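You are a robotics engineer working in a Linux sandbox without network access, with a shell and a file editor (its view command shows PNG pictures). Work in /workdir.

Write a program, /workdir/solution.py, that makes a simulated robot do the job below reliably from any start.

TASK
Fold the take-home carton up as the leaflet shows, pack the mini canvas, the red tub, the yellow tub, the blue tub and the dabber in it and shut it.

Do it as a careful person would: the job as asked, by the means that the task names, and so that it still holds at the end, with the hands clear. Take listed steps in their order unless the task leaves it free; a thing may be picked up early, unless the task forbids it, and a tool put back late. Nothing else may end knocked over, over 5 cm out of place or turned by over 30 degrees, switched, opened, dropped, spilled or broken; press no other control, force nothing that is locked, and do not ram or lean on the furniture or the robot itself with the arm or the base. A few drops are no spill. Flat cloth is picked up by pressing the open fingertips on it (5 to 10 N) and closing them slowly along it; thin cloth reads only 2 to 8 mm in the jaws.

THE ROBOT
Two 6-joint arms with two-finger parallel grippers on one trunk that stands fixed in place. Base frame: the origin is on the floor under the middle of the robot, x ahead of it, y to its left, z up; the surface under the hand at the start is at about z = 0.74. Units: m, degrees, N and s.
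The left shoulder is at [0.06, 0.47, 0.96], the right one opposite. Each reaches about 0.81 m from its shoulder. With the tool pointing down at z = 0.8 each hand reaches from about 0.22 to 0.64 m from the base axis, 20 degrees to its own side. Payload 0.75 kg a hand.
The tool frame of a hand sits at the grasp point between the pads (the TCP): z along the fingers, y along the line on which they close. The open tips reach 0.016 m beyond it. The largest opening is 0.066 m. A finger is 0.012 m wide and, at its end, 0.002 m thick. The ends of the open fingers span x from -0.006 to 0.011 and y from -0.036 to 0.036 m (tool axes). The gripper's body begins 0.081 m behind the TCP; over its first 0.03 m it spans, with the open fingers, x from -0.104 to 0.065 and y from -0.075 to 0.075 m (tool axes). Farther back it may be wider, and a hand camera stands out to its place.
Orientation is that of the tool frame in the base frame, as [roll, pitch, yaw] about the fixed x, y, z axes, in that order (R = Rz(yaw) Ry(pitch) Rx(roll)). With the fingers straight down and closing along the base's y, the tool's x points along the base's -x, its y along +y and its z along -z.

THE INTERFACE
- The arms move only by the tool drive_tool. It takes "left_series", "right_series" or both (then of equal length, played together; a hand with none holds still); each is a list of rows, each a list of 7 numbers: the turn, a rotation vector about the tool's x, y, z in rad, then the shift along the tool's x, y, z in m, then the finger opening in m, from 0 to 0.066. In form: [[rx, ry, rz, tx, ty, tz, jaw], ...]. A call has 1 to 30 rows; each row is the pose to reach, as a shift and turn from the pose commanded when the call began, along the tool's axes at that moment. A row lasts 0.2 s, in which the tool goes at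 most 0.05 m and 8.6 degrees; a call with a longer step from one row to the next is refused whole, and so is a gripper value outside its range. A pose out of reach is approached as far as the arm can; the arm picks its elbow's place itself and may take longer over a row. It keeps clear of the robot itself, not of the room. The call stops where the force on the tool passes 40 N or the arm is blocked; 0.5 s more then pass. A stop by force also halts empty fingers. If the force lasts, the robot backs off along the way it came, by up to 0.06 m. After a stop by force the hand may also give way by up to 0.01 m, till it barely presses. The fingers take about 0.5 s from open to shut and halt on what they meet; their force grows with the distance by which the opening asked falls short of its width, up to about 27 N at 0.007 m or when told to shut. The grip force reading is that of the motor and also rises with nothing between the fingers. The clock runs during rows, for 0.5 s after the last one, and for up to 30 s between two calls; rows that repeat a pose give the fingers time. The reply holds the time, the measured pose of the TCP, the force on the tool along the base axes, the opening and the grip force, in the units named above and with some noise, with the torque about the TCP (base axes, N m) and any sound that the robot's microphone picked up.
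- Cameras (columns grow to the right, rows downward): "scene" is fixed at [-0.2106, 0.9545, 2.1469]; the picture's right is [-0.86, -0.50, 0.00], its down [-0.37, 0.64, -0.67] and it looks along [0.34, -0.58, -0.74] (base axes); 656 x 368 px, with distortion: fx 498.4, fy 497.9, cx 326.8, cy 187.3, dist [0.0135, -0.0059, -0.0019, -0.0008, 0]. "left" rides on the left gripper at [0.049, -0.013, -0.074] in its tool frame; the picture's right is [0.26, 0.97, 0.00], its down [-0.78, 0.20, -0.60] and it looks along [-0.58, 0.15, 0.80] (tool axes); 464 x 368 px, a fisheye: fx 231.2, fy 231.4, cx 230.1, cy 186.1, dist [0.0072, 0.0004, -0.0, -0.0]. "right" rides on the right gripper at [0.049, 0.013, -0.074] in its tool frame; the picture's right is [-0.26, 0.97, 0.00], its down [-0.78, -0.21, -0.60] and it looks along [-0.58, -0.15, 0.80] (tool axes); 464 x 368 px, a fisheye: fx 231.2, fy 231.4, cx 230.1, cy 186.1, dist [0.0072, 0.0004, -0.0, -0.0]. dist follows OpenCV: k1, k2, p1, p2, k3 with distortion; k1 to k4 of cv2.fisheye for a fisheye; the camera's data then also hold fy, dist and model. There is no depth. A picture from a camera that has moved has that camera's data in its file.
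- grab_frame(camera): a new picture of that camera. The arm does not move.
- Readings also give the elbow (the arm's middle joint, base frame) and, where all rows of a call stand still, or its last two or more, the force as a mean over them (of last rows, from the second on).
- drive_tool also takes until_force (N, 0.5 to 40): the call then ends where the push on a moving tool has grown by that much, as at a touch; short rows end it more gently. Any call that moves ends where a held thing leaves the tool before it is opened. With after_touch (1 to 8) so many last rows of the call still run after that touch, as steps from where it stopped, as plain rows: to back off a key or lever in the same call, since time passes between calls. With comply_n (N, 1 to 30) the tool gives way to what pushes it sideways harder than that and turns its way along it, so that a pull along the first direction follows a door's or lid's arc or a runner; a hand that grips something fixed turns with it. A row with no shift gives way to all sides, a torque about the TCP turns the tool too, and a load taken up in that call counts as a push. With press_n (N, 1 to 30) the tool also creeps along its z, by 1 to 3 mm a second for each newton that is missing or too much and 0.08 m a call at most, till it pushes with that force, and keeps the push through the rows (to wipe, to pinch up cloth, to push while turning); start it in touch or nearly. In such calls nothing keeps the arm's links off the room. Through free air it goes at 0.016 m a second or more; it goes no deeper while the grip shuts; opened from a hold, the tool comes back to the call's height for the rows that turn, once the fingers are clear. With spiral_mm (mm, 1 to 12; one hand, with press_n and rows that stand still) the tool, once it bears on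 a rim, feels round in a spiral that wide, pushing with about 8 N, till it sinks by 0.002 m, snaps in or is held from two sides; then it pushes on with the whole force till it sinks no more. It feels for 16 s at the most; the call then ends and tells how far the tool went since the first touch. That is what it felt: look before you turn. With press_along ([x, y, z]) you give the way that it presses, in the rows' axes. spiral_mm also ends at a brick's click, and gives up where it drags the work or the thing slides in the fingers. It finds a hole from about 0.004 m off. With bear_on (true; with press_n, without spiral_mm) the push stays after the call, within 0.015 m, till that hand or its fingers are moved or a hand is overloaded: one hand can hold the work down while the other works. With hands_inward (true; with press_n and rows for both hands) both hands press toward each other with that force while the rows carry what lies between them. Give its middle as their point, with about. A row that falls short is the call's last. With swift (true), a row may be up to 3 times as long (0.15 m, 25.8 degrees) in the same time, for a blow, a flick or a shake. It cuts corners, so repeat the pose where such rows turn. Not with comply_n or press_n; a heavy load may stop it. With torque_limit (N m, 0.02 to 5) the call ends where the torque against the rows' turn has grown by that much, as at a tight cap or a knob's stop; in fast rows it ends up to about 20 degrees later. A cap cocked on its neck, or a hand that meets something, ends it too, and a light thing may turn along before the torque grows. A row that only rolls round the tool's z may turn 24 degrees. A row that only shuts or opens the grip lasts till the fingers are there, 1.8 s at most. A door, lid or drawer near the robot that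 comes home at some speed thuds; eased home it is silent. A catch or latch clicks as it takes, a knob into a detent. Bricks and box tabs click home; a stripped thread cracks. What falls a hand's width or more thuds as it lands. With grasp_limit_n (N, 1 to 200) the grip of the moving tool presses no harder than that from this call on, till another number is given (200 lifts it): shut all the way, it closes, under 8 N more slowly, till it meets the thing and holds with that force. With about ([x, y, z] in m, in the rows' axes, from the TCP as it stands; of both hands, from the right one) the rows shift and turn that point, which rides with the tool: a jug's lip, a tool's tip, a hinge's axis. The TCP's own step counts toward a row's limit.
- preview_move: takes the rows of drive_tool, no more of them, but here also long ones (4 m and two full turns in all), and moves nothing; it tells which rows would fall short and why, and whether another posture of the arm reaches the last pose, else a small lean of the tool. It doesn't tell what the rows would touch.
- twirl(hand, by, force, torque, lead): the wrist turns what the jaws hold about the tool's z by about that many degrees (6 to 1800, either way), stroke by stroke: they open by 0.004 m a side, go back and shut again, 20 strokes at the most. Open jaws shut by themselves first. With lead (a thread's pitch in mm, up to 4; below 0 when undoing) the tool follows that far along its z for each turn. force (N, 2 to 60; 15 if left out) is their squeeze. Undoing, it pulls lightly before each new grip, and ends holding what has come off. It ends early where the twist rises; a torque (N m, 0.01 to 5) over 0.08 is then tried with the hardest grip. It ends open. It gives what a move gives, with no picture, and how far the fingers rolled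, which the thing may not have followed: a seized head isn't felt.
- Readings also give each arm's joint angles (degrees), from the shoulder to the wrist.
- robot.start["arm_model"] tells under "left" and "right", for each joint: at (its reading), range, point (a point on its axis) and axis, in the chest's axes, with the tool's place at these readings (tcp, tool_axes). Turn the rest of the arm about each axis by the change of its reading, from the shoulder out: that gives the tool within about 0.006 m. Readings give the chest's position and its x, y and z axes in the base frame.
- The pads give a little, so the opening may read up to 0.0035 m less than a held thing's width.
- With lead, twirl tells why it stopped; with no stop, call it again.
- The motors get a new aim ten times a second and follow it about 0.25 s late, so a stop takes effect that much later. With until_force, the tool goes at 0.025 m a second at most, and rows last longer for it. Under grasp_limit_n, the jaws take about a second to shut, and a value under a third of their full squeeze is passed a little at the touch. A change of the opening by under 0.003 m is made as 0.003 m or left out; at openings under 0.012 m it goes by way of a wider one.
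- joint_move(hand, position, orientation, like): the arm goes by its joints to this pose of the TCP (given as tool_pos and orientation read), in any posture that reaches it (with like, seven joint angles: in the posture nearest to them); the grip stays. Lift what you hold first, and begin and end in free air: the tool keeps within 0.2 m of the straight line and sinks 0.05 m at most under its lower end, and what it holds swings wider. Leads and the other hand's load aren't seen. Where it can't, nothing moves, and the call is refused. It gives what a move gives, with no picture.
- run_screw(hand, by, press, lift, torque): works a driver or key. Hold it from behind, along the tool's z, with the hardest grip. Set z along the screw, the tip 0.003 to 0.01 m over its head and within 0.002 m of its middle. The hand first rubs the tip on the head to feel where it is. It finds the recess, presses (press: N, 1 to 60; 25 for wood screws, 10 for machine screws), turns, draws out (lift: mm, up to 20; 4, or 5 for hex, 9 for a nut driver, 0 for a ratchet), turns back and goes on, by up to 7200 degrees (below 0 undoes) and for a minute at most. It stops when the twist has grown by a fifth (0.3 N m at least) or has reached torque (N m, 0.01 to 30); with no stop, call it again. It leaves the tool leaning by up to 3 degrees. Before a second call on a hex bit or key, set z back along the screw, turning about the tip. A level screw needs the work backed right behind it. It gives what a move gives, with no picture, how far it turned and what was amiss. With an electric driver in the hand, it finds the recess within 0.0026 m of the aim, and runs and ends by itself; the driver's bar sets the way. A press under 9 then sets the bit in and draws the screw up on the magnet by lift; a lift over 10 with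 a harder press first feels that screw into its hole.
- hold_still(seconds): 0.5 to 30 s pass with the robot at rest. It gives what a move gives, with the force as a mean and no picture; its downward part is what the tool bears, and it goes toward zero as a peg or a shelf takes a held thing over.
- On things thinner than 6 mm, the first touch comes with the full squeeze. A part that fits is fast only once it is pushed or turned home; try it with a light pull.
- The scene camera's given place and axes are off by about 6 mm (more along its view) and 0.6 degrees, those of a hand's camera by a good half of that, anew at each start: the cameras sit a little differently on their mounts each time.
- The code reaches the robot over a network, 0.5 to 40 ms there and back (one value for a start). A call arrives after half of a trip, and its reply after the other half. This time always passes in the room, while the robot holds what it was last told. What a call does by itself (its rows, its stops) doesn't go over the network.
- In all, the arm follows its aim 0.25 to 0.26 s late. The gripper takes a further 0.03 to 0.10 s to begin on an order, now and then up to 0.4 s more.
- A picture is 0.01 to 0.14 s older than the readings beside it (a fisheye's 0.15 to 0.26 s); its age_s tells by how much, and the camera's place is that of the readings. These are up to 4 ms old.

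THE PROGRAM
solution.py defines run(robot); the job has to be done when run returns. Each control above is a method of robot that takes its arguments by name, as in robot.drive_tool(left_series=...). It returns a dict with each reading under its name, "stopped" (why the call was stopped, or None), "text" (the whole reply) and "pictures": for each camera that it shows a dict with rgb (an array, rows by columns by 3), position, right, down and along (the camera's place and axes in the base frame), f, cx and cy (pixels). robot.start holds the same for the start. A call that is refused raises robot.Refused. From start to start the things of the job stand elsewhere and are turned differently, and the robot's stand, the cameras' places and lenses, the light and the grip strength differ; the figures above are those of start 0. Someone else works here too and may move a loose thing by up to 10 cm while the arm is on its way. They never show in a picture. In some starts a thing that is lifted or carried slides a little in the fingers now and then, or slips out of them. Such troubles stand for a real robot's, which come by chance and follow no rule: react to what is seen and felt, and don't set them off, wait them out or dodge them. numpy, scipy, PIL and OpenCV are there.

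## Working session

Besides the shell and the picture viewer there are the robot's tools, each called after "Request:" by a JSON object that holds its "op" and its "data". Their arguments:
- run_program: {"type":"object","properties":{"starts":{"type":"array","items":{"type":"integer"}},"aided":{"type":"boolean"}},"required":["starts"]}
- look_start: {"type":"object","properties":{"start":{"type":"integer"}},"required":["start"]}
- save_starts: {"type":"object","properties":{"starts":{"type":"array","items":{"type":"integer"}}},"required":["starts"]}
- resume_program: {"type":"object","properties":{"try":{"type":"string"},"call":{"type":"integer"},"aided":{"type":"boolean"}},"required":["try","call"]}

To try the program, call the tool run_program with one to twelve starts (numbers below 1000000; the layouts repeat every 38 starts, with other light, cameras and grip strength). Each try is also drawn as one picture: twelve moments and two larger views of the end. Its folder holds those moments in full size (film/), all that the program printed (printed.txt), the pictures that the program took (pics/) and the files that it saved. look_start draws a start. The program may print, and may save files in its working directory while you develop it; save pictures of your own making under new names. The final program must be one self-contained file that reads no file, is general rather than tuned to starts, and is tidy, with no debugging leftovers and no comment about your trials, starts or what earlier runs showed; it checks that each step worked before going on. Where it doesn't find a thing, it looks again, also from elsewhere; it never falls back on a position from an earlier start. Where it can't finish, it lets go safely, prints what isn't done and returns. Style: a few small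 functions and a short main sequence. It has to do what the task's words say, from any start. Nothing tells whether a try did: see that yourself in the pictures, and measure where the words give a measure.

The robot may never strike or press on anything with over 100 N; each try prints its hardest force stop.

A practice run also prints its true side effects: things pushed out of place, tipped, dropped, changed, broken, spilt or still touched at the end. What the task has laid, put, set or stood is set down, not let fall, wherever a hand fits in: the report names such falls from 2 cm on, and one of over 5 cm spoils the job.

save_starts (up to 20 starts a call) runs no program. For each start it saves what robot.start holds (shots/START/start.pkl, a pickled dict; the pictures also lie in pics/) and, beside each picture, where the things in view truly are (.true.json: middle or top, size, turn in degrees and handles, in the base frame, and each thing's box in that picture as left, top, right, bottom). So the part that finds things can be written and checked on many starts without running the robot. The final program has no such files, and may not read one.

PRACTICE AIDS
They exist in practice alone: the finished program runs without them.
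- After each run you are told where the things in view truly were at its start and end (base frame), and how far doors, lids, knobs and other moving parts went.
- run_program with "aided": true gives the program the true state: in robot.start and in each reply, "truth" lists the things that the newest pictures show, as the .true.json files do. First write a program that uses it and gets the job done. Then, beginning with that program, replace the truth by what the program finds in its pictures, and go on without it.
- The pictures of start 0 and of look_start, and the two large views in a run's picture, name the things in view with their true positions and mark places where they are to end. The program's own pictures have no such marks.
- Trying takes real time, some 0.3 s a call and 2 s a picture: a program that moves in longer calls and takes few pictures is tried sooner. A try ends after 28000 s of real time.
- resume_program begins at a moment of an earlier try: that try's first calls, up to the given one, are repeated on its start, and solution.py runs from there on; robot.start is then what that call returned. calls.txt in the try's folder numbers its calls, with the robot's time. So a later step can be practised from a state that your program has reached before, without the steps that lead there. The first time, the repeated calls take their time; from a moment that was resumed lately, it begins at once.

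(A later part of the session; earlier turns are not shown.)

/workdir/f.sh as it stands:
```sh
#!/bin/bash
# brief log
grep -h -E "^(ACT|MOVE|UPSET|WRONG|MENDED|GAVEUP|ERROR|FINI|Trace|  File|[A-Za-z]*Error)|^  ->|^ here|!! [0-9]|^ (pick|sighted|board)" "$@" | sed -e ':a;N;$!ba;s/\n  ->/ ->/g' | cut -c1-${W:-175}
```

```bash
cd /workdir; cat src/06_find.py src/10_pack.py; cat g.sh b.sh r.sh seg.sh; cat final.py; cat dev/lab2.py
```

```text
# ---------------------------------------------------------------- Finding things by their colours

# By how much redder (a), yellower (b) and brighter (v) than the table they are, in logarithms.
COLOURS = dict(table=lambda a, b, v: (abs(a) < .035) & (abs(b) < .08) & (v < .3),
               card=lambda a, b, v: ((a > .04) | (v > .3)) & (a < .18) & (abs(b) < .16),
               board=lambda a, b, v: (a > .2) & (a < .55) & (b > .08) & (b < .65),
               wood=lambda a, b, v: (a > .2) & (a < .55) & (b > .15) & (b < .65) & (v > -.36),
               dark=lambda a, b, v: (a < .2) & (abs(b) < .25) & (v < -.45),
               red=lambda a, b, v: a > .62,
               yellow=lambda a, b, v: (a > 0) & (a < .5) & (b > .7),
               blue=lambda a, b, v: (a < .12) & (b < -.33),
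               sky=lambda a, b, v: (a < .06) & (b < -.09) & (b > -.42) & (v > -.2),
               grass=lambda a, b, v: (a < .17) & (b > .35))


def prism(outline, low, high): return np.array([(x, y, z) for x, y in outline for z in (low, high)]) / 1000
def block(x0, x1, y0, y1, low, high): return prism(itertools.product((x0, x1), (y0, y1)), low, high)
def carton_shape(angles): return [('card', apply(F, prism(PANELS[name][3] * 1000, 0, CARD * 1000))) for name, F in fold(angles).items()]


TUB = prism([(18 * cosd(a), 18 * sind(a)) for a in range(0, 360, 30)], 0, 20)
BOARD = block(-120, 120, -45, 45, 0, 6)
BOARD_HULL = hull(BOARD[::2, :2])
SHAPES = {'mini canvas': [('sky', block(-35, 35, 4, 25, 16, 16)), ('grass', block(-35, 35, -25, 2, 16, 16))],
          'red tub': [('red', TUB)], 'yellow tub': [('yellow', TUB)], 'blue tub': [('blue', TUB)],
          'dabber': [('wood', block(-45, 24, -7.5, 7.5, 8.5, 8.5)), ('dark', block(26, 45, -8, 8, 8.5, 8.5))]}


def table_tint(views):
    """The table's colour in one camera: the greener of the plain greys ahead."""
    ahead, found = np.array([*itertools.product(np.arange(0.36, 0.75, 0.006), np.arange(-0.6, 0.6, 0.006), [TABLE_Z])]), []
    for view in views:
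        uv = view.camera.project(ahead, view.eye)
        u, v = uv[norm(uv - view.camera.centre) < 175].astype(int).T
        colour = cv2.blur(view.log, (3, 3))[v, u]
        colour = colour[(colour.min(1) > 4.2) & (np.ptp(colour, axis=1) < 0.4)]
        green = colour[:, 1] - colour[:, 0]
        found.append(colour[green.argsort()[int(0.6 * len(green)):]])
    colour = np.vstack(found)
    return np.median(colour - colour.mean(1, keepdims=True), 0)


def evidence(view, colour):
    """For each pixel 1 where it has this colour, -1 where it has another and 0 where that can't be told."""
    c = cv2.GaussianBlur(view.log, (0, 0), 0.8) - view.camera.tint
    a, b, v = c[..., 0] - c[..., 1], c[..., 1] - c[..., 2], c.mean(2)
    table = COLOURS['table'](a, b, 0) & (view.blind == 0) & (view.rgb.max(2) < 240)
    v = v - np.median(v[table] if table.sum() > 2000 else v[view.blind == 0] - 0.3)
    unknown = (view.fingers > 0) | COLOURS['dark'](a, b, v + 0.25) & (colour != 'dark')
    return np.where(unknown, 0, 2. * COLOURS[colour](a, b, v) - 1).astype(np.float32)


def plan_view(view, colour, centre, cells, size):
    """The evidence for a colour as it falls on the level plane through centre; rows run along x."""
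    k = np.arange(-cells, cells + 1) * size
    uv = view.camera.project(centre + np.stack(np.broadcast_arrays(k[:, None], k, 0.), -1), view.eye).astype(np.float32)
    return cv2.remap(evidence(view, colour), uv[..., 0], uv[..., 1], cv2.INTER_LINEAR)


def find(views, shape, near, reach, yaws, size):
    """Where on the level of near a shape's coloured parts match these views best: a score of up to 1, and the pose."""
    points, colours = np.vstack([part for _, part in shape]), {colour for colour, _ in shape}
    centre, cells = near + Z * np.median(points[:, 2]), int(reach / size)
    half = int((norm(points[:, :2]).max() + 0.6 * np.ptp(points[:, 2])) / size) + 8
    plans, best = [{colour: plan_view(view, colour, centre, cells + half, size) for colour in colours} for view in views], (-np.inf, None)
    for yaw in yaws:
        sums = dict.fromkeys(colours, 0)
        for view, plan in zip(views, plans):
            eye, masks = view.eye[:3, 3], {colour: np.zeros((2 * half + 1,) * 2, np.float32) for colour in colours}
            for colour, part in shape:
                rays = part @ rot(Z, yaw).T + near - eye
                cast = (eye - centre + rays * (centre[2] - eye[2]) / np.minimum(rays[:, 2:], -0.02)) / size + half
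                cv2.fillConvexPoly(masks[colour], cv2.convexHull((cast[:, 1::-1] * 16).astype(np.int32)), 1, shift=4)
            whole = np.max([*masks.values()], 0)
            around = cv2.dilate(whole, np.ones((11, 11))) - whole
            for colour, mask in masks.items():
                sums[colour] += np.array([cv2.matchTemplate(seen, area / (area.sum() + 1e-3), cv2.TM_CCORR)
                                          for area in (mask, around) for seen in (np.maximum(plan[colour], 0), abs(plan[colour]))])
        each = [hit / (seen + 0.15) - (spilt + 0.05) / (seen_around + 0.1) for hit, seen, spilt, seen_around in sums.values()]
        score = (np.mean(each, 0) + np.min(each, 0)) / 2
        if score.max() > best[0]:
            i, j = np.unravel_index(score.argmax(), score.shape)
            best = score.max(), pose(rot(Z, yaw), near + size * np.array([i - cells, j - cells, 0]))
    return best


def table_edge(views):
    """How far ahead the table begins."""
    rows = sum(plan_view(view, 'table', np.array([0.3, 0, TABLE_Z]), 125, 0.004) for view in views).sum(1)
    return 0.3 + (np.convolve(rows, [1] * 6 + [-1] * 6, 'same')[90:150].argmax() - 35.5) * 0.004


# ---------------------------------------------------------------- Packing

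# Each thing's place in the carton (x, y, turn), and its width between the jaws, which close along its y.
PLACES = {'mini canvas': (-30, -38, 0, 50), 'red tub': (-10, 13, 90, 36), 'yellow tub': (-42, 53, 90, 36),
          'blue tub': (22, 53, 90, 36), 'dabber': (48, -25, 90, 17)}
STATIONS = [(0.32, 0.40, 0.98), (0.28, 0.2, 1.02), (0.42, 0.32, 0.97), (0.36, 0.12, 1.04)]
CONVINCING = 0.28
Load = collections.namedtuple('Load', 'name lean taken_at')


def views_from(rig, station):
    x, y, z = station
    rig.travel({hand: pose(downward(Y), [x, 0, z] + y * OUTWARD[hand]) for hand in HANDS})
    return rig.views(HANDS)


def in_carton(rig, T):
    return abs(apply(inv(rig.belief.carton()), T[:3, 3])[:2]).max() < 0.078


def sighted(rig, name, view, near, reach, size):
    """How well a thing shows near a place, and its pose on whatever it lies on."""
    view.eye = rig.belief.eye(view)
    score, T = find([view], SHAPES[name], near, reach, [0] if 'tub' in name else range(0, 360, 6), size)
    on_board = rig.off_boards(np.array([[*T[:2, 3], 0]])) < 5
    T[2, 3] = TABLE_Z + (CARD if in_carton(rig, T) else 0.006 * on_board)
    print(f' sighted {name} {score:.2f}', T[:3, 3].round(4), round(yaw_of(T)), rig.really(name, view)) #dev
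    return score, T


def search(rig, name):
    """Looks for all missing things, from one station after another and more and more widely, till this one is found."""
    yield GOOD
    for station in STATIONS * 2:
        views = views_from(rig, station)
        rig.adopt(views, [rig.belief])
        areas = [(view, [0.48, 0, 0.746] + side * OUTWARD[view.hand]) for view in views for side in (0.41, 0.1)[:1 + (station[1] < 0.35)]]
        for thing in [thing for thing in PLACES if thing not in rig.things]:
            score, T = max((sighted(rig, thing, view, near, 0.26, 0.0025) for view, near in areas), key=lambda found: found[0])
            if score > CONVINCING:
                rig.things[thing] = T
        if name in rig.things:
            return
    raise GaveUp(f'the {name} is nowhere to be seen')


def follow(rig, name, hand, reach, size):
    """Looks for a thing where it was last seen, and forgets that place if it has gone."""
    score, T = sighted(rig, name, rig.views([hand])[0], rig.things.pop(name)[:3, 3], reach, size)
    if score > CONVINCING:
        rig.things[name] = T
    return name in rig.things


def grasp_at(rig, hand, T, lean, turns=(0, 180), clear_of=()):
    """The best of the tool's poses round a thing that lies at T, after its score."""
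    R, panels, options = rot(Y, lean) @ downward(Y), rig.belief.frames(), []
    for turn in turns:
        G = T @ pose(rot(Z, turn), STILL) @ pose(R, 0.0115 * Z - R @ [0.003, 0, 0.007])
        apart = min((1000 * norm((fingertips(G, OPEN) - thing[:3, 3])[:, :2]).min() - 28 for thing in clear_of), default=99)
        score = min(ease(hand, [(G,), (raised(G, 65),)]), rig.room(hand, G, panels) / 2, apart / 2)
        options.append((score - abs(solve(hand, G)[5] - rig.arm[hand].q[5]) / 60, G))
    return max(options, key=lambda option: option[0])


def taking(rig, hand, name, lean):
    others = [T for thing, T in rig.things.items() if thing != name]
    return grasp_at(rig, hand, rig.things[name], lean, range(0, 360, 20 if 'tub' in name else 180), others)


def putting(rig, hand, name, lean):
    x, y, turn, _ = PLACES[name]
    return grasp_at(rig, hand, rig.belief.carton() @ pose(rot(Z, turn), [x / 1000, y / 1000, CARD]), lean)


def check_grip(arm):
    if not 0.011 < arm.gap < PLACES[arm.load.name][3] / 1000 + 0.005:
        arm.load = None
        raise Upset('nothing is in the jaws')


def pick(rig, name):
    """Homes in on a thing by the hand's camera and lifts it, leaning as the hand will have to in the carton."""
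    options = [(putting(rig, hand, name, lean)[0] - abs(lean) / 10, hand, lean) for hand in HANDS for lean in (0, -15, 15, -27, 27)]
    score, hand, lean = max((min(score, taking(rig, hand, name, lean)[0] + 4), hand, lean) for score, hand, lean in options)
    yield score
    arm, jaw = rig.arm[hand], min(OPEN, PLACES[name][3] / 1000 + 0.024)
    print(f' pick {name} {hand} lean {lean} take {taking(rig, hand, name, lean)[0]:.1f} put {putting(rig, hand, name, lean)[0]:.1f}') #dev
    for height, reach, size, leeway in ((120, 0.13, 0.002, 0.04), (45, 0.04, 0.001, 0.02)):
        was = rig.things[name]
        rig.travel({hand: rig.above(taking(rig, hand, name, lean)[1], height)})
        if not follow(rig, name, hand, reach, size) or norm((rig.things[name] - was)[:3, 3]) > leeway:
            return
    G = raised(taking(rig, hand, name, lean)[1], -1.5 * min(3, rig.tried['missed']))
    rig.enter({hand: (raised(G, 24), jaw, STILL)})
    rig.drive({hand: [(G, jaw, STILL)]}, 0.012)
    rig.tried['missed'] += 1
    del rig.things[name]
    arm.load = Load(name, lean, G)
    rig.drive({hand: [(G, 0, STILL)] * 2}, grasp_limit_n=14)
    rig.state('grip', hand) #dev
    check_grip(arm)
    rig.drive({hand: [(raised(G, mm), 0, STILL) for mm in (8, 50)]})
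    check_grip(arm)


def set_down(rig, hand, G):
    """Lowers what a hand holds till it stands, lets go of it and lifts the hand."""
    arm = rig.arm[hand]
    rig.enter({hand: (raised(G, 26), 0, STILL)})
    rig.drive({hand: [(raised(G, 4), 0, STILL), (raised(G, -1), 0, -1.5 * Z)]}, 0.012)
    rig.state('down', hand) #dev
    check_grip(arm)
    jaw, arm.load = arm.gap + 0.012, None
    rig.drive({hand: [(raised(G, -1), jaw, -1.5 * Z)] * 2})
    rig.drive({hand: [(raised(G, 10), jaw, STILL), (raised(G, 55), jaw, STILL), (raised(G, 75), OPEN, STILL)]})


def place(rig, hand):
    arm = rig.arm[hand]
    name, lean, _ = arm.load
    yield GOOD
    rig.travel({hand: rig.above(putting(rig, hand, name, lean)[1], 65)})
    check_grip(arm)
    rig.check(other(hand), hand)
    G = putting(rig, hand, name, lean)[1]
    set_down(rig, hand, G)
    rig.things[name] = on_table(*apply(G, TIP)[:2], 0)
    follow(rig, name, hand, 0.04, 0.0015)


def pack(rig, name):
    """The next action toward having a thing in the carton."""
    for hand, arm in rig.arm.items():
        if arm.load:
            return place(rig, hand)
    return pick(rig, name) if name in rig.things else search(rig, name)


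#!/bin/bash
# very brief log
W=${W:-400} ./f.sh runs/$1/log.txt | sed 's/stopped in row [0-9]* //; s/the force on the tool passed its limit/F/; s/(the readings[^)]*)//; s/; the commanded pose is now the measured one//; s/np.float64//g; s/ hand)/)/; s/\[ */[/; s/  */ /g; s/0\.\([0-9][0-9][0-9]\)/.\1/g; s/start_flap/sf/; s/^ACT //; s/fold_ear/fe/; s/the carton does not look as expected/UNEXP/' | grep -v '^ *!! [0-9]* .*F at\|^ board' | sed 's/^ here \([^;]*\);.*/ here \1/' | cut -c1-${C:-130}
#!/bin/bash
# b.sh "OPT dict" [extra dev files]: development build
cd /workdir; O=${1:-"{}"}; shift; { cat src/[01]*.py; echo; echo "OPT = $O"; cat dev/lab2.py; for f in "$@"; do cat dev/$f; done; } > solution.py; python3 -m py_compile solution.py
#!/bin/bash
# r.sh try call "OPT" files...
T=$1; N=$2; shift 2; /workdir/b.sh "$@"
python3 - <<PY
import pickle,glob
S=pickle.load(open(sorted(glob.glob('/workdir/runs/$T*'))[0]+'/states.pkl','rb'))
open('/workdir/solution.py','a').write('\nRESUME=($N,%r)\n'%S[$N])
PY
#!/bin/bash
# seg.sh run from to: the log between two marks
awk -v a=$2 -v b=$3 '/^== mark/{on=($3>=a && $3<b)} on' runs/$1/log.txt | sed 's/stopped in row . //; s/the force on the tool passed its limit/F/; s/(the readings.*//; s/np.float64//g' | grep -v '^UPSET.*F at\|^== mark' | cut -c1-${W:-170}
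"""Builds the final solution.py from src, without the development lines."""
import glob, re, sys
text = ''.join(open(f).read() for f in sorted(glob.glob('/workdir/src/[01]*.py')))
text = ''.join(l for l in text.splitlines(True) if not l.rstrip().endswith('#dev'))
text = re.sub(r""", tag=(f?'[^']*'|name)""", '', text)
text = re.sub(r'\n{4,}', '\n\n\n', text).rstrip() + '\n'
assert not re.search(r'\btag\b|#dev|truth|\.state\(|\bmark\(|debug', text), re.findall(r'.*(?:\btag\b|#dev|truth|\.state\(|\bmark\(|debug).*', text)
open(sys.argv[1] if len(sys.argv) > 1 else '/workdir/solution.py', 'w').write(text)
compile(text, 'solution.py', 'exec'); print(len(text.splitlines()), 'lines', len(text), 'chars')


# ================================================================ development harness
import builtins, pickle, traceback
np.set_printoptions(suppress=True, linewidth=200)
SIM = globals().get('SIM'); OPT = globals().get('OPT', {})
if not SIM:
    _LOG = open('log.txt', 'w')
    def print(*a): builtins.print(*a, file=_LOG); _LOG.flush()
NICE = {'left side':'sideL','right side':'sideR','left front ear':'fearL','right front ear':'fearR','left back ear':'bearL','right back ear':'bearR','front wall':'front','wall top':'top','inner wall':'inner','back wall':'back','lid':'lid','lid flap':'flap','left lid wing':'wingL','right lid wing':'wingR'}
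VIEW = dict(az=-100, el=15, width=.45)
def _bel(b): return {k: v for k, v in b.__dict__.items() if k not in ('debug', 'views')}
def _revive(cls, d): o = cls.__new__(cls); o.__dict__.update(d); return o
class Counted:
    def __init__(s, robot, n=0): s._r = robot; s.n = n; s.start = robot.start; s.Refused = robot.Refused; s.rig = None; s.states = {}; s.clock = 0
    def __getattr__(s, name):
        def call(**kw):
            s.n += 1; r = getattr(s._r, name)(**kw); s.clock = r.get('clock', s.clock)
            if s.rig: s.rig.note(r)
            if name == 'grab_frame' and s.rig: s.rig.seen.update(s.rig.fresh)
            return r
        return call
class Lab(Rig):
    def __init__(s, robot):
        s.truth = {}; s.fresh = set(); s.seen = set(); s.said = {}; s.moan = None; s.step = 0; s.last_fit = ''; super().__init__(robot); s.note(robot.start); robot.rig = s
    def note(s, r):
        if r.get('truth'): s.fresh = set()
        for t in r.get('truth') or []:
            n = t['name'].replace('take-home ', '').replace('carton ', ''); n = NICE.get(n, n); s.truth[n] = t; s.fresh.add(n)
    def take(s, r):
        super().take(r)
        extra = [l for l in r['text'].split('\n') if l and not l.startswith(('left_', 'right_', 'clock', 'chest', 'stops so far', 'left joints', 'right joints'))]
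        if extra or r['stopped']:
            m = ' '.join(extra or [r['stopped']]).replace(', approached as far as the arm can', '').replace('(the readings are from after the stop)', '').replace('the commanded pose is now the measured one', '')[:170]; key = ''.join(c for c in m if c.isalpha())
            if key != s.moan: print('   !!', s.robot.n, m)
            s.moan = key
        if SIM and SIM.hits: print('   !! hits', s.robot.n, SIM.hits); SIM.hits = {}
    def views(s, hands):
        s.seen = set(); return super().views(hands)
    def keep(s, views, beliefs, tag):
        if SIM: return OPT.get('looks') and SIM.frames.extend(cv2.resize(v.rgb, OPT['view']['size']) for v in views)
        pics = [dict(cam=v.hand, jpg=cv2.imencode('.jpg', v.rgb, [cv2.IMWRITE_JPEG_QUALITY, 93])[1], read=v.read, q=v.q, gap=s.arm[v.hand].gap, camera=v.camera.__dict__) for v in views]
        pickle.dump(dict(n=s.robot.n, tag=tag, doing=s.doing, pics=pics, beliefs=[_bel(b) for b in beliefs], truth={n: s.truth[n] for n in s.seen}), open('log.pkl', 'ab'))
    def really(s, name, view):
        s.keep([view], [s.belief], name); t = s.truth.get(name) if name in s.seen else None
        return f"true {t['centre']} {t['yaw']}" if t else ''
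    def errors(s, b):
        out = {n: b.angles()[n] - s.truth[n]['now'] for n in HINGES if n in s.seen}
        if 'carton' in s.seen:
            t = s.truth['carton']; C = b.carton(); out.update(mm=1000 * norm(C[:2, 3] - t['centre'][:2]), yaw=yaw_of(C) - t['yaw'])
        return out
    def told(s, views, beliefs, best):
        s.keep(views, beliefs, 'look'); e = s.errors(best)
        print(f" see {s.robot.n} {''.join(v.hand[0] for v in views)} {best.share:.2f} {best.fits}", ' '.join(f'{n}{v:+.0f}' for n, v in e.items() if abs(v) > (3.5 if n != 'mm' else 7)))
        if best.share > .5:
            wrong = {n: s.truth[n]['now'] for n in HINGES if abs(e.get(n, 0)) > 20}
            if wrong or e.get('mm', 0) > 25: print('WRONG', s.robot.n, {n: round(v) for n, v in e.items() if abs(v) > 20})
            if wrong and OPT.get('mend'): best.__dict__.update({k: v for k, v in best.guessing(wrong, 3).__dict__.items() if k in 'xP'})
    def report(s):
        a = s.belief.angles(); C = s.belief.carton(); was = s.__dict__.setdefault('reported', {}); out = []
        for n in HINGES:
            t = s.truth.get(n, {}).get('now', np.nan) if n in s.seen else np.nan
            if abs(a[n] - was.get(n, 0)) > 4 or abs(a[n] - t) > 6: out.append(f'{n}={a[n]:.0f}({t:.0f})'); was[n] = a[n]
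        print(f'  -> {s.robot.n} t={s.robot.clock:.0f}', C[:2, 3].round(3), round(yaw_of(C)), *out)
    def state(s, tag, *hands, view=None, both=0):
        if not OPT.get('log', 1): return
        C = s.belief.carton(); out = f' #{s.robot.n} {tag}'
        for h in hands:
            a = s.arm[h]
            if h != hands[0] and not both: out += f' | hold {norm(a.force):.0f}'; continue
            out += f" | {h[0]} {(apply(inv(C) @ s.tool(h), TIP) * 1000).round(0)} e{(C[:3, :3].T @ (a.read - a.goal)[:3, 3] * 1000).round(0)} F{(C[:3, :3].T @ a.force).round(0)} gap {a.gap * 1000:.1f}/{a.grip:.0f}"
        new = {n: s.truth[n]['now'] for n in HINGES if n in s.fresh and abs(s.truth[n]['now'] - s.said.get(n, 0)) > 1.6}; s.said.update(new)
        t = s.truth.get('carton'); out += ' | ' + ' '.join(f'{n}={v:.0f}' for n, v in new.items()) + (f" | {t['centre']} {t['yaw']} {t['tilt']}" if t else '')
        print(out.replace('. ', ' ').replace('.]', ']').replace('  ', ' ').replace('[ ', '['))
        if SIM and OPT.get('touch'): print('      ', SIM.touch())
        if SIM and OPT.get('view'): SIM.view(**{**VIEW, **OPT['view']}, tag=tag)
def mark(g, step):
    late = not isinstance(step, str) and g.robot.clock > OPT.get('until', 1e9)
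    if not isinstance(step, str): g.step = [any(x is step for x in st) for st in STAGES].index(True); step = step.name
    if OPT.get('upto') == step or late: raise KeyboardInterrupt
    print(f'== mark {g.robot.n} {step}')
    d = {k: v for k, v in g.__dict__.items() if k not in ('robot', 'arm', 'belief', 'camera', 'bars')}
    d['done'] = [(x.what, x.name) for x, v in g.bars.items() if v == x.keep]
    d.update(arm={h: dict(a.__dict__, load=a.load and tuple(a.load)) for h, a in g.arm.items()}, camera={h: c.__dict__ for h, c in g.camera.items()}, belief=_bel(g.belief))
    if SIM: return pickle.dump((SIM.state(), pickle.dumps(d)), open(f"/workdir/scratch/marks/{OPT.get('id', 'a')}{g.robot.n}.pkl", 'wb'))
    g.robot.states[g.robot.n] = pickle.dumps(d); pickle.dump(g.robot.states, open('states.pkl', 'wb'))
def _rig(r):
    st = globals().get('RESUME')
    if not st: return Lab(r)
    d = pickle.loads(st[1]); g = _revive(Lab, d); g.arm = {h: _revive(Arm, dict(a, load=a['load'] and Load(*a['load']))) for h, a in d['arm'].items()}
    g.camera = {h: _revive(Camera, c) for h, c in d['camera'].items()}; g.belief = _revive(Belief, dict(d['belief'], views=None)); g.robot = r; r.rig = g; r.n = st[0]
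    g.bars = {x: x.keep for st in STAGES for x in st if (x.what, x.name) in d.get('done', [])}
    return g
def run(robot):
    g = _rig(Counted(robot))
    try:
        if 'main' in globals(): main(g)
        else:
            if not globals().get('RESUME'):
                if SIM and OPT.get('first'):
                    g.step = [any(x.name == OPT['first'] for x in st) for st in STAGES].index(True); setup(g)
                    g.bars = {x: -99 for x in itertools.takewhile(lambda x: x.name != OPT['first'], STAGES[g.step])}
                else: survey(g)
            for k, stage in list(enumerate(STAGES))[g.step:]:
                if k: g.locked = TRAY
                if k == 3 and OPT.get('nopack'): continue
                work_through(g, [x for x in stage if g.bars.get(x) != -99]); print('DONE', k, round(g.robot.clock))
            print('FINISHED')
    except KeyboardInterrupt: mark(g, 'end'); return g
    except (GaveUp, Upset) as why: print('GAVEUP', why)
    except Exception: print('ERROR', traceback.format_exc())
    mark(g, 'end'); stand_back(g)
    if not SIM: g.robot.grab_frame(camera='scene')
    return g
def setup(g):
    t = g.truth['carton']; g.belief = g.belief.placed(on_table(*t['centre'][:2], t['yaw']), .003, 1).guessing({n: g.truth[n]['now'] for n in HINGES}, 2); g.near_edge = SIM.P['edge']
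    g.boards = [on_table(x, y, yaw + 90) for x, y, yaw in SIM.P['boards'] or []]
    views = views_from(g, STATIONS[1])
    for hand, camera in g.camera.items(): camera.tint = table_tint([view for view in views if view.hand == hand])
    g.adopt(views, [g.belief])
```

```bash
cd /workdir; W=200 ./seg.sh 045_start3 0 10000 | tail -60; python3 scratch/lays.py 041,043,045 sideR | tail -50
```

```text
 see 42 lr 0.94 0.95x122 0.94x388 
  -> 42 t=50 [ 0.435 -0.153] -8
ACT sideR lift 3.4
 stances sideR r along -15 lean 8 tilt -7 side 1 score 6.9; sideR l along 15 lean -42 tilt 15 side 1 score 3.4;
 see 45 rl 0.93 0.90x159 0.93x320 
 see 49 r 0.91 0.91x152 
 see 52 r 0.87 0.87x137 
 #56 edge | r [108 -11  5] e[-1 -1 0] F[13 -3 7] gap 64.7/8 | hold 24 | | [0.438, -0.161, 0.741] -9.0 0
 #57 up | r [76 -5 10] e[-30  6 -9] F[13 4 4] gap 66.1/0 | hold 28 | | [0.434, -0.164, 0.741] -11.0 0
 see 61 r 0.86 0.86x135 
 #65 edge | r [108 -16  5] e[-1 -6 1] F[13 -4 8] gap 64.7/8 | hold 24 | | [0.435, -0.164, 0.741] -11.0 0
 #66 up | r [99 -23  6] e[-8 -12 -13] F[25 4 -4] gap 64.7/8 | hold 25 | | [0.427, -0.165, 0.741] -14.0 0
 #67 up 26 2.4 | r [59 1 10] e[-44 12 -16] F[12 7 0] gap 62.3/0 | hold 25 | | [0.431, -0.163, 0.741] -14.0 0
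 see 71 r 0.86 0.86x141 
 #75 edge | r [107 -14  5] e[-2 -3 1] F[22 4 8] gap 64.7/8 | hold 24 | | [0.432, -0.162, 0.741] -14.0 0
 #76 up | r [96 -22  6] e[-11 -11 -12] F[25 3 -4] gap 64.7/8 | hold 23 | | [0.421, -0.162, 0.741] -18.0 0
 #77 up 27 2.0 | r [93 -24 13] e[-10 -13 -14] F[28 5 -3] gap 65.0/9 | hold 24 | sideR=6 | [0.42, -0.163, 0.741] -18.0 0
 see 82 lr 0.91 0.93x181 0.91x335 
  -> 82 t=98 [ 0.411 -0.156] -18
 here -0.4; (0,0,0) -39.2 (-1,0,0) -6.3 (-1,-1,0) -2.8 (0,-1,0) -19.5 (-1,-1,-1) 3.3 (-1,0,-1) 1.0 (0,-1,-1) -1.4 (0,0,-1) -4.3 (-1,-2,-1) 5.3
MOVE slide [ 0.428 -0.15 ] -5
 stances front r along 95 lean 15 tilt 0 side -1 score 13.1; back l along -104 lean 0 tilt 0 side -1 score 14.3;
 see 85 rl 0.90 0.89x89 0.90x200 
 see 94 lr 0.93 0.91x134 0.93x246 
  -> 94 t=120 [ 0.43 -0.15] -6
ACT sideR lift 4.7
 stances sideR r along -15 lean 0 tilt -7 side -1 score 5.5; sideR l along 15 lean -42 tilt 15 side 1 score 5.8;
 see 97 rl 0.95 0.94x136 0.95x301 
 see 101 r 0.95 0.95x136 
 see 104 r 0.93 0.93x121 
 #108 edge | r [109 -17  4] e[-0 -2 0] F[9 -4 8] gap 63.8/6 | hold 30 | sideR=-0 | [0.435, -0.16, 0.741] -6.0 0
 #109 up | r [104 -24  8] e[-3 -9 -10] F[29 7 -4] gap 64.7/9 | hold 32 | sideR=4 | [0.431, -0.162, 0.741] -8.0 0
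 #110 up 27 2.2 | r [101 -27 17] e[-3 -11 -9] F[31 7 -3] gap 65.0/9 | hold 31 | sideR=15 | [0.43, -0.163, 0.741] -8.0 0
 #111 up 39 3.7 | r [97 -29 27] e[-2 -13 -8] F[29 6 -1] gap 64.4/8 | hold 35 | sideR=27 | [0.429, -0.164, 0.741] -9.0 0
 #112 up 42 4.8 | r [95 -28 31] e[-2 -13 -6] F[28 4 1] gap 64.4/8 | hold 35 | sideR=32 | [0.429, -0.164, 0.741] -9.0 0
 see 116 r 0.93 0.93x121 
 #120 edge | r [109 -20  4] e[1 -5 0] F[11 -3 12] gap 63.5/6 | hold 26 | sideR=8 | [0.43, -0.164, 0.741] -9.0 0
 #121 up | r [106 -23  5] e[0 -7 -6] F[25 8 -1] gap 64.4/8 | hold 26 | | [0.429, -0.165, 0.741] -9.0 0
 #122 up 29 1.4 | r [102 -24 17] e[-0 -9 -3] F[24 8 -1] gap 64.1/6 | hold 28 | sideR=24 | [0.428, -0.166, 0.741] -10.0 0
 #123 up 44 1.9 | r [96 -24 27] e[2 -9 -4] F[22 5 0] gap 64.1/6 | hold 25 | sideR=37 | [0.428, -0.166, 0.741] -10.0 0
 #124 up 58 2.8 | r [88 -23 36] e[2 -8 -1] F[19 5 4] gap 63.5/4 | hold 29 | sideR=54 | [0.428, -0.166, 0.741] -10.0 0
 #125 up 73 3.3 | r [65 -19 31] e[-8 -4 -10] F[18 6 -2] gap 63.2/4 | hold 26 | sideR=82 | [0.428, -0.166, 0.741] -10.0 0
 #126 up 93 1.9 | r [52 -18 30] e[-7 -3 -11] F[17 9 -4] gap 63.2/4 | hold 28 | sideR=111 | [0.428, -0.166, 0.741] -10.0 0
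 #127 up 98 -0.2 | r [52 -18 30] e[-5 -3 -11] F[15 9 -3] gap 62.9/3 | hold 25 | | [0.428, -0.166, 0.741] -10.0 0
 see 133 lr 0.89 0.93x185 0.89x339 
  -> 133 t=164 [ 0.427 -0.16 ] -10 sideR=62(61)
ACT sideR lay 8.1
 stances sideR r along -60 lean 8 tilt -10 side -1 score 12.0; sideR l along 60 lean -42 tilt 15 side 1 score 8.1;
 see 136 rl 0.90 0.84x142 0.90x311 
 see 139 r 0.86 0.86x144 
 #142 lay | r [101 -60 44] e[2 -5 8] F[9 3 8] gap 0.0/24 | hold 24 | sideR=78 | [0.429, -0.172, 0.741] -11.0 0
 #143 lay | r [61 -56 28] e[-3 -1 -1] F[8 2 8] gap 0.0/24 | hold 26 | sideR=137 fearR=-3 bearR=-3 | [0.429, -0.172, 0.741] -12.0 0
 #144 lay | r [62 -55 23] e[2 0 -0] F[7 -0 16] gap 0.0/24 | hold 20 | sideR=142 fearR=-14 bearR=-14 | [0.429, -0.172, 0.741] -12.0 0
 see 150 lr 0.32 0.22x206 0.32x342 bearL-5 sideR-21 fearR-4
UPSET 150 the carton does not look as expected
 see 157 lr 0.40 0.28x85 0.44x209 sideR+5 fearR-4 bearR-4 mm+168 yaw+59
 see 160 lr 0.17 0.11x9 0.17x173 back-8 sideR-8 fearR-4 bearR-4 mm+126 yaw+25
 see 163 lr 0.17 0.15x113 0.18x209 sideR+11 fearR-4 bearR-4 mm+206 yaw+42
 see 166 lr 0.30 0.00x0 0.30x188 back-4 fearR-4 bearR-4 mm+38 yaw+64
GAVEUP the carton can't be made out
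041 0 sideR -45:30/-10/1 (75,33)e-4,-5 F11,-3 =125/0 | (64,29)e5,4 F8,7 =137/-4  -> 78(79)
041 0 sideR -45:8/-10/1 (66,29)e-2,-3 F13,1 =135/-2 | (64,26)e6,4 F10,12 =140/-10  -> 96(96)
041 2 sideR -45:8/-10/1 (70,34)e-1,-0 F10,-3 =128/0 | (66,28)e6,5 F6,9 =137/-5  -> 79(80)
041 3 sideR -45:8/0/1 (68,35)e-3,1 F10,-2 =126/0 | (64,29)e4,6 F7,9 =137/-4  -> 78(79)
041 5 sideR -60:8/-10/-1 (71,33)e0,-1 F10,-3 =125/0 | (65,27)e6,3 F5,10 =137/-4  -> 80(79)
041 7 sideR -60:8/0/-1 (77,35)e-1,-2 F9,-3 =118/0 | (65,26)e6,3 F7,5 =136/-4  -> 79(78)
041 8 sideR -60:8/-10/-1 (70,35)e-1,1 F9,-3 =125/0 | (65,27)e4,4 F5,11 =138/-6  -> 82(80)
041 9 sideR -45:8/0/1 (71,33)e0,-2 F13,-4 =126/0 | (65,29)e5,5 F11,3 =136/-2  -> 77(78)
041 10 sideR -45:8/0/1 (70,32)e-0,-2 F12,-5 =127/0 | (64,28)e5,5 F10,4 =137/-3  -> 78(78)
041 13 sideR -60:8/-10/1 (70,35)e-1,0 F10,-3 =126/0 | (65,29)e5,5 F7,7 =137/-5  -> 77(79)
041 14 sideR -45:8/0/1 (70,32)e-1,-1 F11,-3 =128/0 | (65,29)e6,6 F11,3 =137/-4  -> 79(79)
041 16 sideR -45:8/0/1 (69,33)e-1,-1 F13,-3 =127/0 | (64,30)e5,7 F11,3 =135/-2  -> 78(78)
043 0 sideR -25:8/-10/1 (68,29)e-2,-4 F10,1 =130/0 | (65,27)e6,4 F8,7 =136/-3  -> 77(79)
043 1 sideR -45:8/0/-1 (67,31)e-2,-2 F11,1 =129/0 | (63,27)e4,4 F9,6 =136/-3  -> 83(79)
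043 2 sideR -60:8/-10/-1 (79,37)e1,1 F9,-4 =116/0 | (66,27)e6,3 F5,10 =137/-5  -> 80(80)
043 3 sideR -45:8/0/1 (70,34)e-1,0 F11,-3 =127/0 | (64,30)e4,6 F8,4 =136/-4  -> 75(79)
043 3 sideR -45:8/0/1 (66,30)e6,6 F11,4 =137/-4 | (63,26)e4,3 F2,14 =143/-15  -> 87(86)
043 4 sideR -45:8/-10/-1 (81,37)e3,0 F8,-4 =115/0 | (67,27)e8,3 F6,12 =138/-5  -> 80(80)
043 5 sideR -45:8/0/1 (70,33)e-0,-1 F10,-3 =128/0 | (65,29)e6,5 F9,6 =137/-4  -> 83(79)
043 7 sideR -60:8/-10/-1 (71,36)e1,2 F7,-1 =121/0 | (64,26)e5,2 F6,10 =137/-5  -> 80(79)
043 8 sideR -60:8/-10/-1 (71,32)e-0,-2 F10,-4 =126/0 | (65,28)e5,4 F6,7 =136/-2  -> 78(78)
043 11 sideR -45:8/-10/1 (71,33)e0,-1 F12,-3 =127/0 | (66,29)e6,6 F7,8 =136/-3  -> 78(79)
043 13 sideR -60:8/-10/-1 (72,35)e1,1 F8,-3 =123/0 | (65,27)e5,3 F6,11 =138/-6  -> 80(80)
043 14 sideR -45:8/-10/1 (78,36)e-1,-0 F7,3 =119/0 | (67,26)e6,3 F8,12 =139/-8  -> 81(81)
043 16 sideR -25:8/0/1 (77,33)e-1,-3 F13,-4 =121/0 | (66,30)e6,6 F10,3 =136/-2  -> 77(78)
045 3 sideR -60:8/-10/-1 (61,28)e-3,-1 F8,8 =137/-3 | (62,23)e2,-0 F7,16 =142/-14  UP the carton does not look as ex
045 6 sideR -25:8/-10/-1 (73,31)e2,-2 F10,-4 =128/0 | (68,27)e8,4 F7,10 =137/-4  -> 81(79)
045 9 sideR -25:8/-10/1 (77,34)e-2,-3 F13,-4 =122/0 | (66,31)e6,8 F8,7 =136/-3  -> 78(79)
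045 10 sideR -45:8/0/1 (69,34)e-1,-0 F11,-3 =128/0 | (65,29)e5,5 F7,8 =137/-4  -> 79(79)
045 12 sideR -45:8/-10/1 (69,34)e-2,0 F12,-5 =127/0 | (65,29)e5,5 F7,10 =137/-4  -> 78(79)
045 14 sideR -25:8/-10/1 (77,33)e-1,-3 F11,-5 =123/0 | (67,29)e6,6 F6,5 =136/-3  -> 77(79)
045 15 sideR -45:8/-10/-1 (69,33)e-0,-1 F11,1 =129/0 | (66,29)e6,6 F7,5 =136/-3  -> 81(78)
045 17 sideR -60:8/0/-1 (73,32)e2,-2 F11,-5 =125/0 | (66,27)e7,3 F8,6 =136/-3  -> 80(79)
045 18 sideR -45:8/-10/1 (73,31)e2,-3 F11,-4 =127/0 | (66,29)e7,5 F11,5 =137/-4  -> 78(79)
045 19 sideR -45:8/-10/1 (70,35)e-1,1 F11,-3 =127/0 | (64,29)e5,5 F7,8 =138/-5  -> 80(80)
045 39 sideR -60:8/-10/-1 (72,35)e1,1 F9,-2 =123/0 | (66,26)e7,3 F6,11 =138/-5  -> 81(80)
045 49 sideR -45:8/-10/1 (70,33)e-0,-0 F11,-2 =128/0 | (66,29)e7,5 F8,10 =137/-4  -> 78(80)
```

```bash
cd /workdir; ./g.sh 045_start12
```

```text
 here -12.7
MOVE slide [0.39 -0.13] 5 -> 18 t=19 [ .396 -.129] 8
sideR lift 5.7 -> 64 t=74 [.387 -0.14 ] 5 sideR=54(53)
sideR lay 11.1 -> 82 t=98 [.387 -0.14 ] 4 sideR=78(79) bearR=-13(-0)
sideL lift 3.0 -> 119 t=141 [.388 -.141] 4 sideL=51(52) bearR=-0(-0)
sideL lay 6.9
UPSET 136 UNEXP
 !! 141 heard: thud -> 143 t=170 [.375 -.126] 15 sideL=73(82) fearL=-8(-7) bearL=-10(-6)
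sideL lay 7.4 -> 159 t=192 [.369 -.143] 10 sideL=92(88) fearL=-21(-18) sideR=72(70)
fearR fe 9.2 -> 176 t=211 [.363 -.149] 9 sideL=87(88) sideR=76(79) fearR=86(78)
 here 0.5
MOVE carry [.385 -0.07 ] 6 -> 186 t=228 [ .387 -0.07 ] 6 fearR=86(78)
fearL fe 5.1 -> 202 t=248 [.389 -.079] 7 sideL=80(81) fearL=77(77) bearL=-19(-18) fearR=87(78)
bearR fe 7.1 -> 218 t=269 [.389 -.077] 7 fearR=79(78) bearR=95(95)
 here -6.1
MOVE carry [.405 -0.09 ] -4 -> 228 t=296 [ .411 -.091] -3
bearL fe 6.4 -> 248 t=320 [.412 -.087] -4 fearL=73(72) bearL=98(98)
front lift 10.7 -> 284 t=362 [.414 -.091] -4 front=45(40) top=6(20) inner=8(1) fearL=77(nan)
front crease_lip 3.0 -> 297 t=385 [.412 -0.09 ] -5 front=12(12) top=67(62) inner=-6(1)
front roll_front 10.5
 !! 322 (right): the held thing left the tool; -> 341 t=437 [.424 -.101] -6 front=52(51) top=80(63) inner=27(41) sideL=79(88) fear
front roll_front 5.8
UPSET 355 (right): F at 40 N -> 362 t=465 [.427 -.104] -5 top=66(53) inner=26(38) sideL=88(88) fearL=76(86)
front roll_front 5.2
WRONG 392 {'inner': -22}
WRONG 396 {'inner': -23} -> 396 t=508 [.414 -.104] -7 top=77(59) inner=32(54) fearL=76(86) fearR=77(84)
front roll_front 6.1
WRONG 399 {'inner': -23}
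WRONG 403 {'inner': -23}
 !! 426 heard: click, click -> 430 t=551 [.416 -.108] -7 front=91(90) top=90(81) inner=90(98) fearL=90(90) sideR=90(nan) fearR=90(
 here -35.3
MOVE carry [0.37 -.135] -1 -> 440 t=567 [ .373 -.136] 0 top=89(81) inner=89(98)
wingR lift 4.9 -> 480 t=616 [.374 -.124] 14
wingR lift 5.5
WRONG 509 {'mm': 28}
WRONG 520 {'mm': 36} -> 520 t=666 [.385 -.106] 28
 here -7.3
MOVE carry [0.37 -.115] -1
WRONG 522 {'mm': 27}
UPSET 530 UNEXP -> 537 t=691 [0.43 -.081] 32 top=90(81) inner=90(98)
wingR lift 2.1
WRONG 569 {'mm': 25} -> 589 t=754 [.442 -.073] 43 wingR=57(55)
wingR lay 2.8 -> 606 t=776 [.459 -0.06 ] 48 wingR=95(97)
 here -8.1
MOVE carry [0.39 -.135] -1 -> 616 t=792 [ .391 -.134] -1 top=90(81) inner=90(98)
wingL lift 4.1 -> 661 t=846 [.387 -.129] -3 wingL=47(47)
wingL lay 10.7 -> 678 t=865 [.389 -.124] -3 wingL=95(96)
flap lift 5.8 -> 715 t=908 [.391 -.121] -4 flap=50(48)
flap lay 5.2 -> 730 t=927 [.399 -.121] -2 flap=87(72)
back lift_lid 2.6 -> 750 t=950 [.405 -.114] -3 top=89(81) inner=89(98) back=6(nan) flap=74(72) sideL=93(92)
back raise_back 7.4
UPSET 758 (left): F at 40 N -> 765 t=967 [.403 -.116] -4 top=90(83)
back raise_back 6.6
UPSET 771 (left): F at 44 N -> 778 t=982 [.402 -.116] -4
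back raise_back 6.4
UPSET 787 (left): F at 41 N -> 794 t=999 [.402 -.117] -4
back raise_back 7.6
UPSET 805 (left): F at 45 N -> 812 t=1018 [.401 -0.12 ] -5
back raise_back 6.6
UPSET 821 (left): F at 42 N -> 828 t=1035 [.401 -0.12 ] -5
back raise_back 6.6
UPSET 836 (left): F at 40 N -> 843 t=1052 [0.4 -.122] -6
back raise_back 4.6
UPSET 854 (left): F at 40 N -> 861 t=1071 [0.4 -.124] -6
back raise_back 4.1
UPSET 871 (left): F at 40 N -> 878 t=1091 [0.4 -.124] -7
back raise_back 7.7
UPSET 888 (left): F at 40 N -> 895 t=1109 [.396 -0.12 ] -7
back raise_back 7.7
UPSET 902 (left): F at 40 N -> 909 t=1126 [.398 -.123] -7
back raise_back 7.9
UPSET 918 (left): F at 42 N -> 925 t=1143 [.399 -.125] -7
back raise_back 7.6 -> 943 t=1170 [.408 -.126] -7 back=33(nan)
mini canvas search 4
 sighted mini canvas 0.08 [.5225 0.29 .746 ] -78 true [.368, -.422, .754] 17.0
 sighted mini canvas 0.64 [.3575 -.4125 .746 ] 18 true [.368, -.422, .754] 17.0
 sighted red tub 0.46 [.3575 .3675 .746 ] 0 true [.357, .367, .756] -106.0
 sighted red tub -0.04 [.3575 -0.43 .746 ] 0 true [.357, .367, .756] -106.0
 sighted yellow tub 0.38 [0.49 .3075 .746 ] 0 true [.494, .306, .756] -59.0
 sighted yellow tub -0.04 [.3775 -.405 .746 ] 0 true [.494, .306, .756] -59.0
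 sighted blue tub 0.45 [.5275 0.32 .746 ] 0 true [.527, 0.32, .756] -4.0
 sighted blue tub -0.05 [.605 -.4275 0.74 ] 0 true [.527, 0.32, .756] -4.0
 sighted dabber 0.13 [0.27 .2275 0.74 ] 126 true [.396, -.533, .754] 107.0
 sighted dabber 0.65 [.385 -.525 .746] 108 true [.396, -.533, .754] 107.0 -> 946 t=1175 [ .408 -.125] -7
mini canvas pick 14.3
 pick mini canvas right lean 0 take 14.7 put 14.3
 sighted mini canvas 0.63 [.3595 -.4145 .746 ] 18 true [.368, -.422, .754] 17.0
 sighted mini canvas 0.66 [.3585 -.4155 .746 ] 18 true [.368, -.422, .754] 17.0 -> 955 t=1186 [ .408 -.125] -7
mini canvas place 4
 sighted mini canvas 0.70 [.3773 -.1605 .7428] -6 true [.384, -.165, .751] -6.0 -> 964 t=1194 [ .408 -.125] -7
 here -24.6
MOVE carry [.385 -.085] 0 -> 974 t=1207 [ .384 -.091] 0
red tub pick 7.5
 pick red tub left lean -27 take 13.3 put 10.2
 sighted red tub 0.57 [.3615 .3675 .746 ] 0 true [.357, .367, .756] -106.0
 sighted red tub 0.54 [.3615 .3665 .746 ] 0 true [.357, .367, .756] -106.0 -> 983 t=1218 [ .384 -.091] 0
red tub place 4
 sighted red tub 0.51 [.3741 -.0642 .7428] 0 true [.381, -0.06, .753] 124.0 -> 992 t=1228 [ .385 -.089] -1
yellow tub pick 12.1
 pick yellow tub left lean -15 take 10.3 put 13.6
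 sighted yellow tub 0.45 [.494 .2975 .746 ] 0 true [.502, .301, .756] -58.0
 sighted yellow tub 0.50 [.494 .2945 .746 ] 0 true [.502, .301, .756] -58.0 -> 1001 t=1238 [ .385 -.089] -1
yellow tub place 4
 sighted yellow tub 0.49 [.3441 -.0321 .7428] 0 true [0.35, -.033, .753] -10.0 -> 1010 t=1247 [ .383 -.089] -2
blue tub pick 10.0
 pick blue tub left lean -27 take 14.2 put 12.7
 sighted blue tub 0.59 [.5315 .306 .746 ] 0 true [0.54, .311, .756] -5.0
 sighted blue tub 0.59 [.5325 .304 .746 ] 0 true [0.54, .311, .756] -5.0 -> 1019 t=1258 [ .383 -.089] -2
blue tub place 4
 sighted blue tub 0.55 [.4043 -.0396 .7428] 0 true [.412, -.038, .753] -37.0 -> 1028 t=1268 [ .381 -.089] -1
dabber pick 13.9
 pick dabber right lean 0 take 14.3 put 13.9
 sighted dabber 0.63 [.383 -.527 .746] 108 true [.396, -.533, .754] 107.0
 sighted dabber 0.71 [.385 -0.53 .746] 108 true [.396, -.533, .754] 107.0 -> 1037 t=1279 [ .381 -.089] -1
dabber place 4
 sighted dabber 0.62 [.4234 -.1133 .7428] 84 true [.435, -.112, .751] 89.0 -> 1046 t=1288 [ .382 -.088] -1
lid shut 13.2
WRONG 1074 {'flap': -23} -> 1074 t=1318 [.381 -.098] 2 back=90(88) lid=89(94) flap=62(85) bearL=99(90)
FINISHED
```

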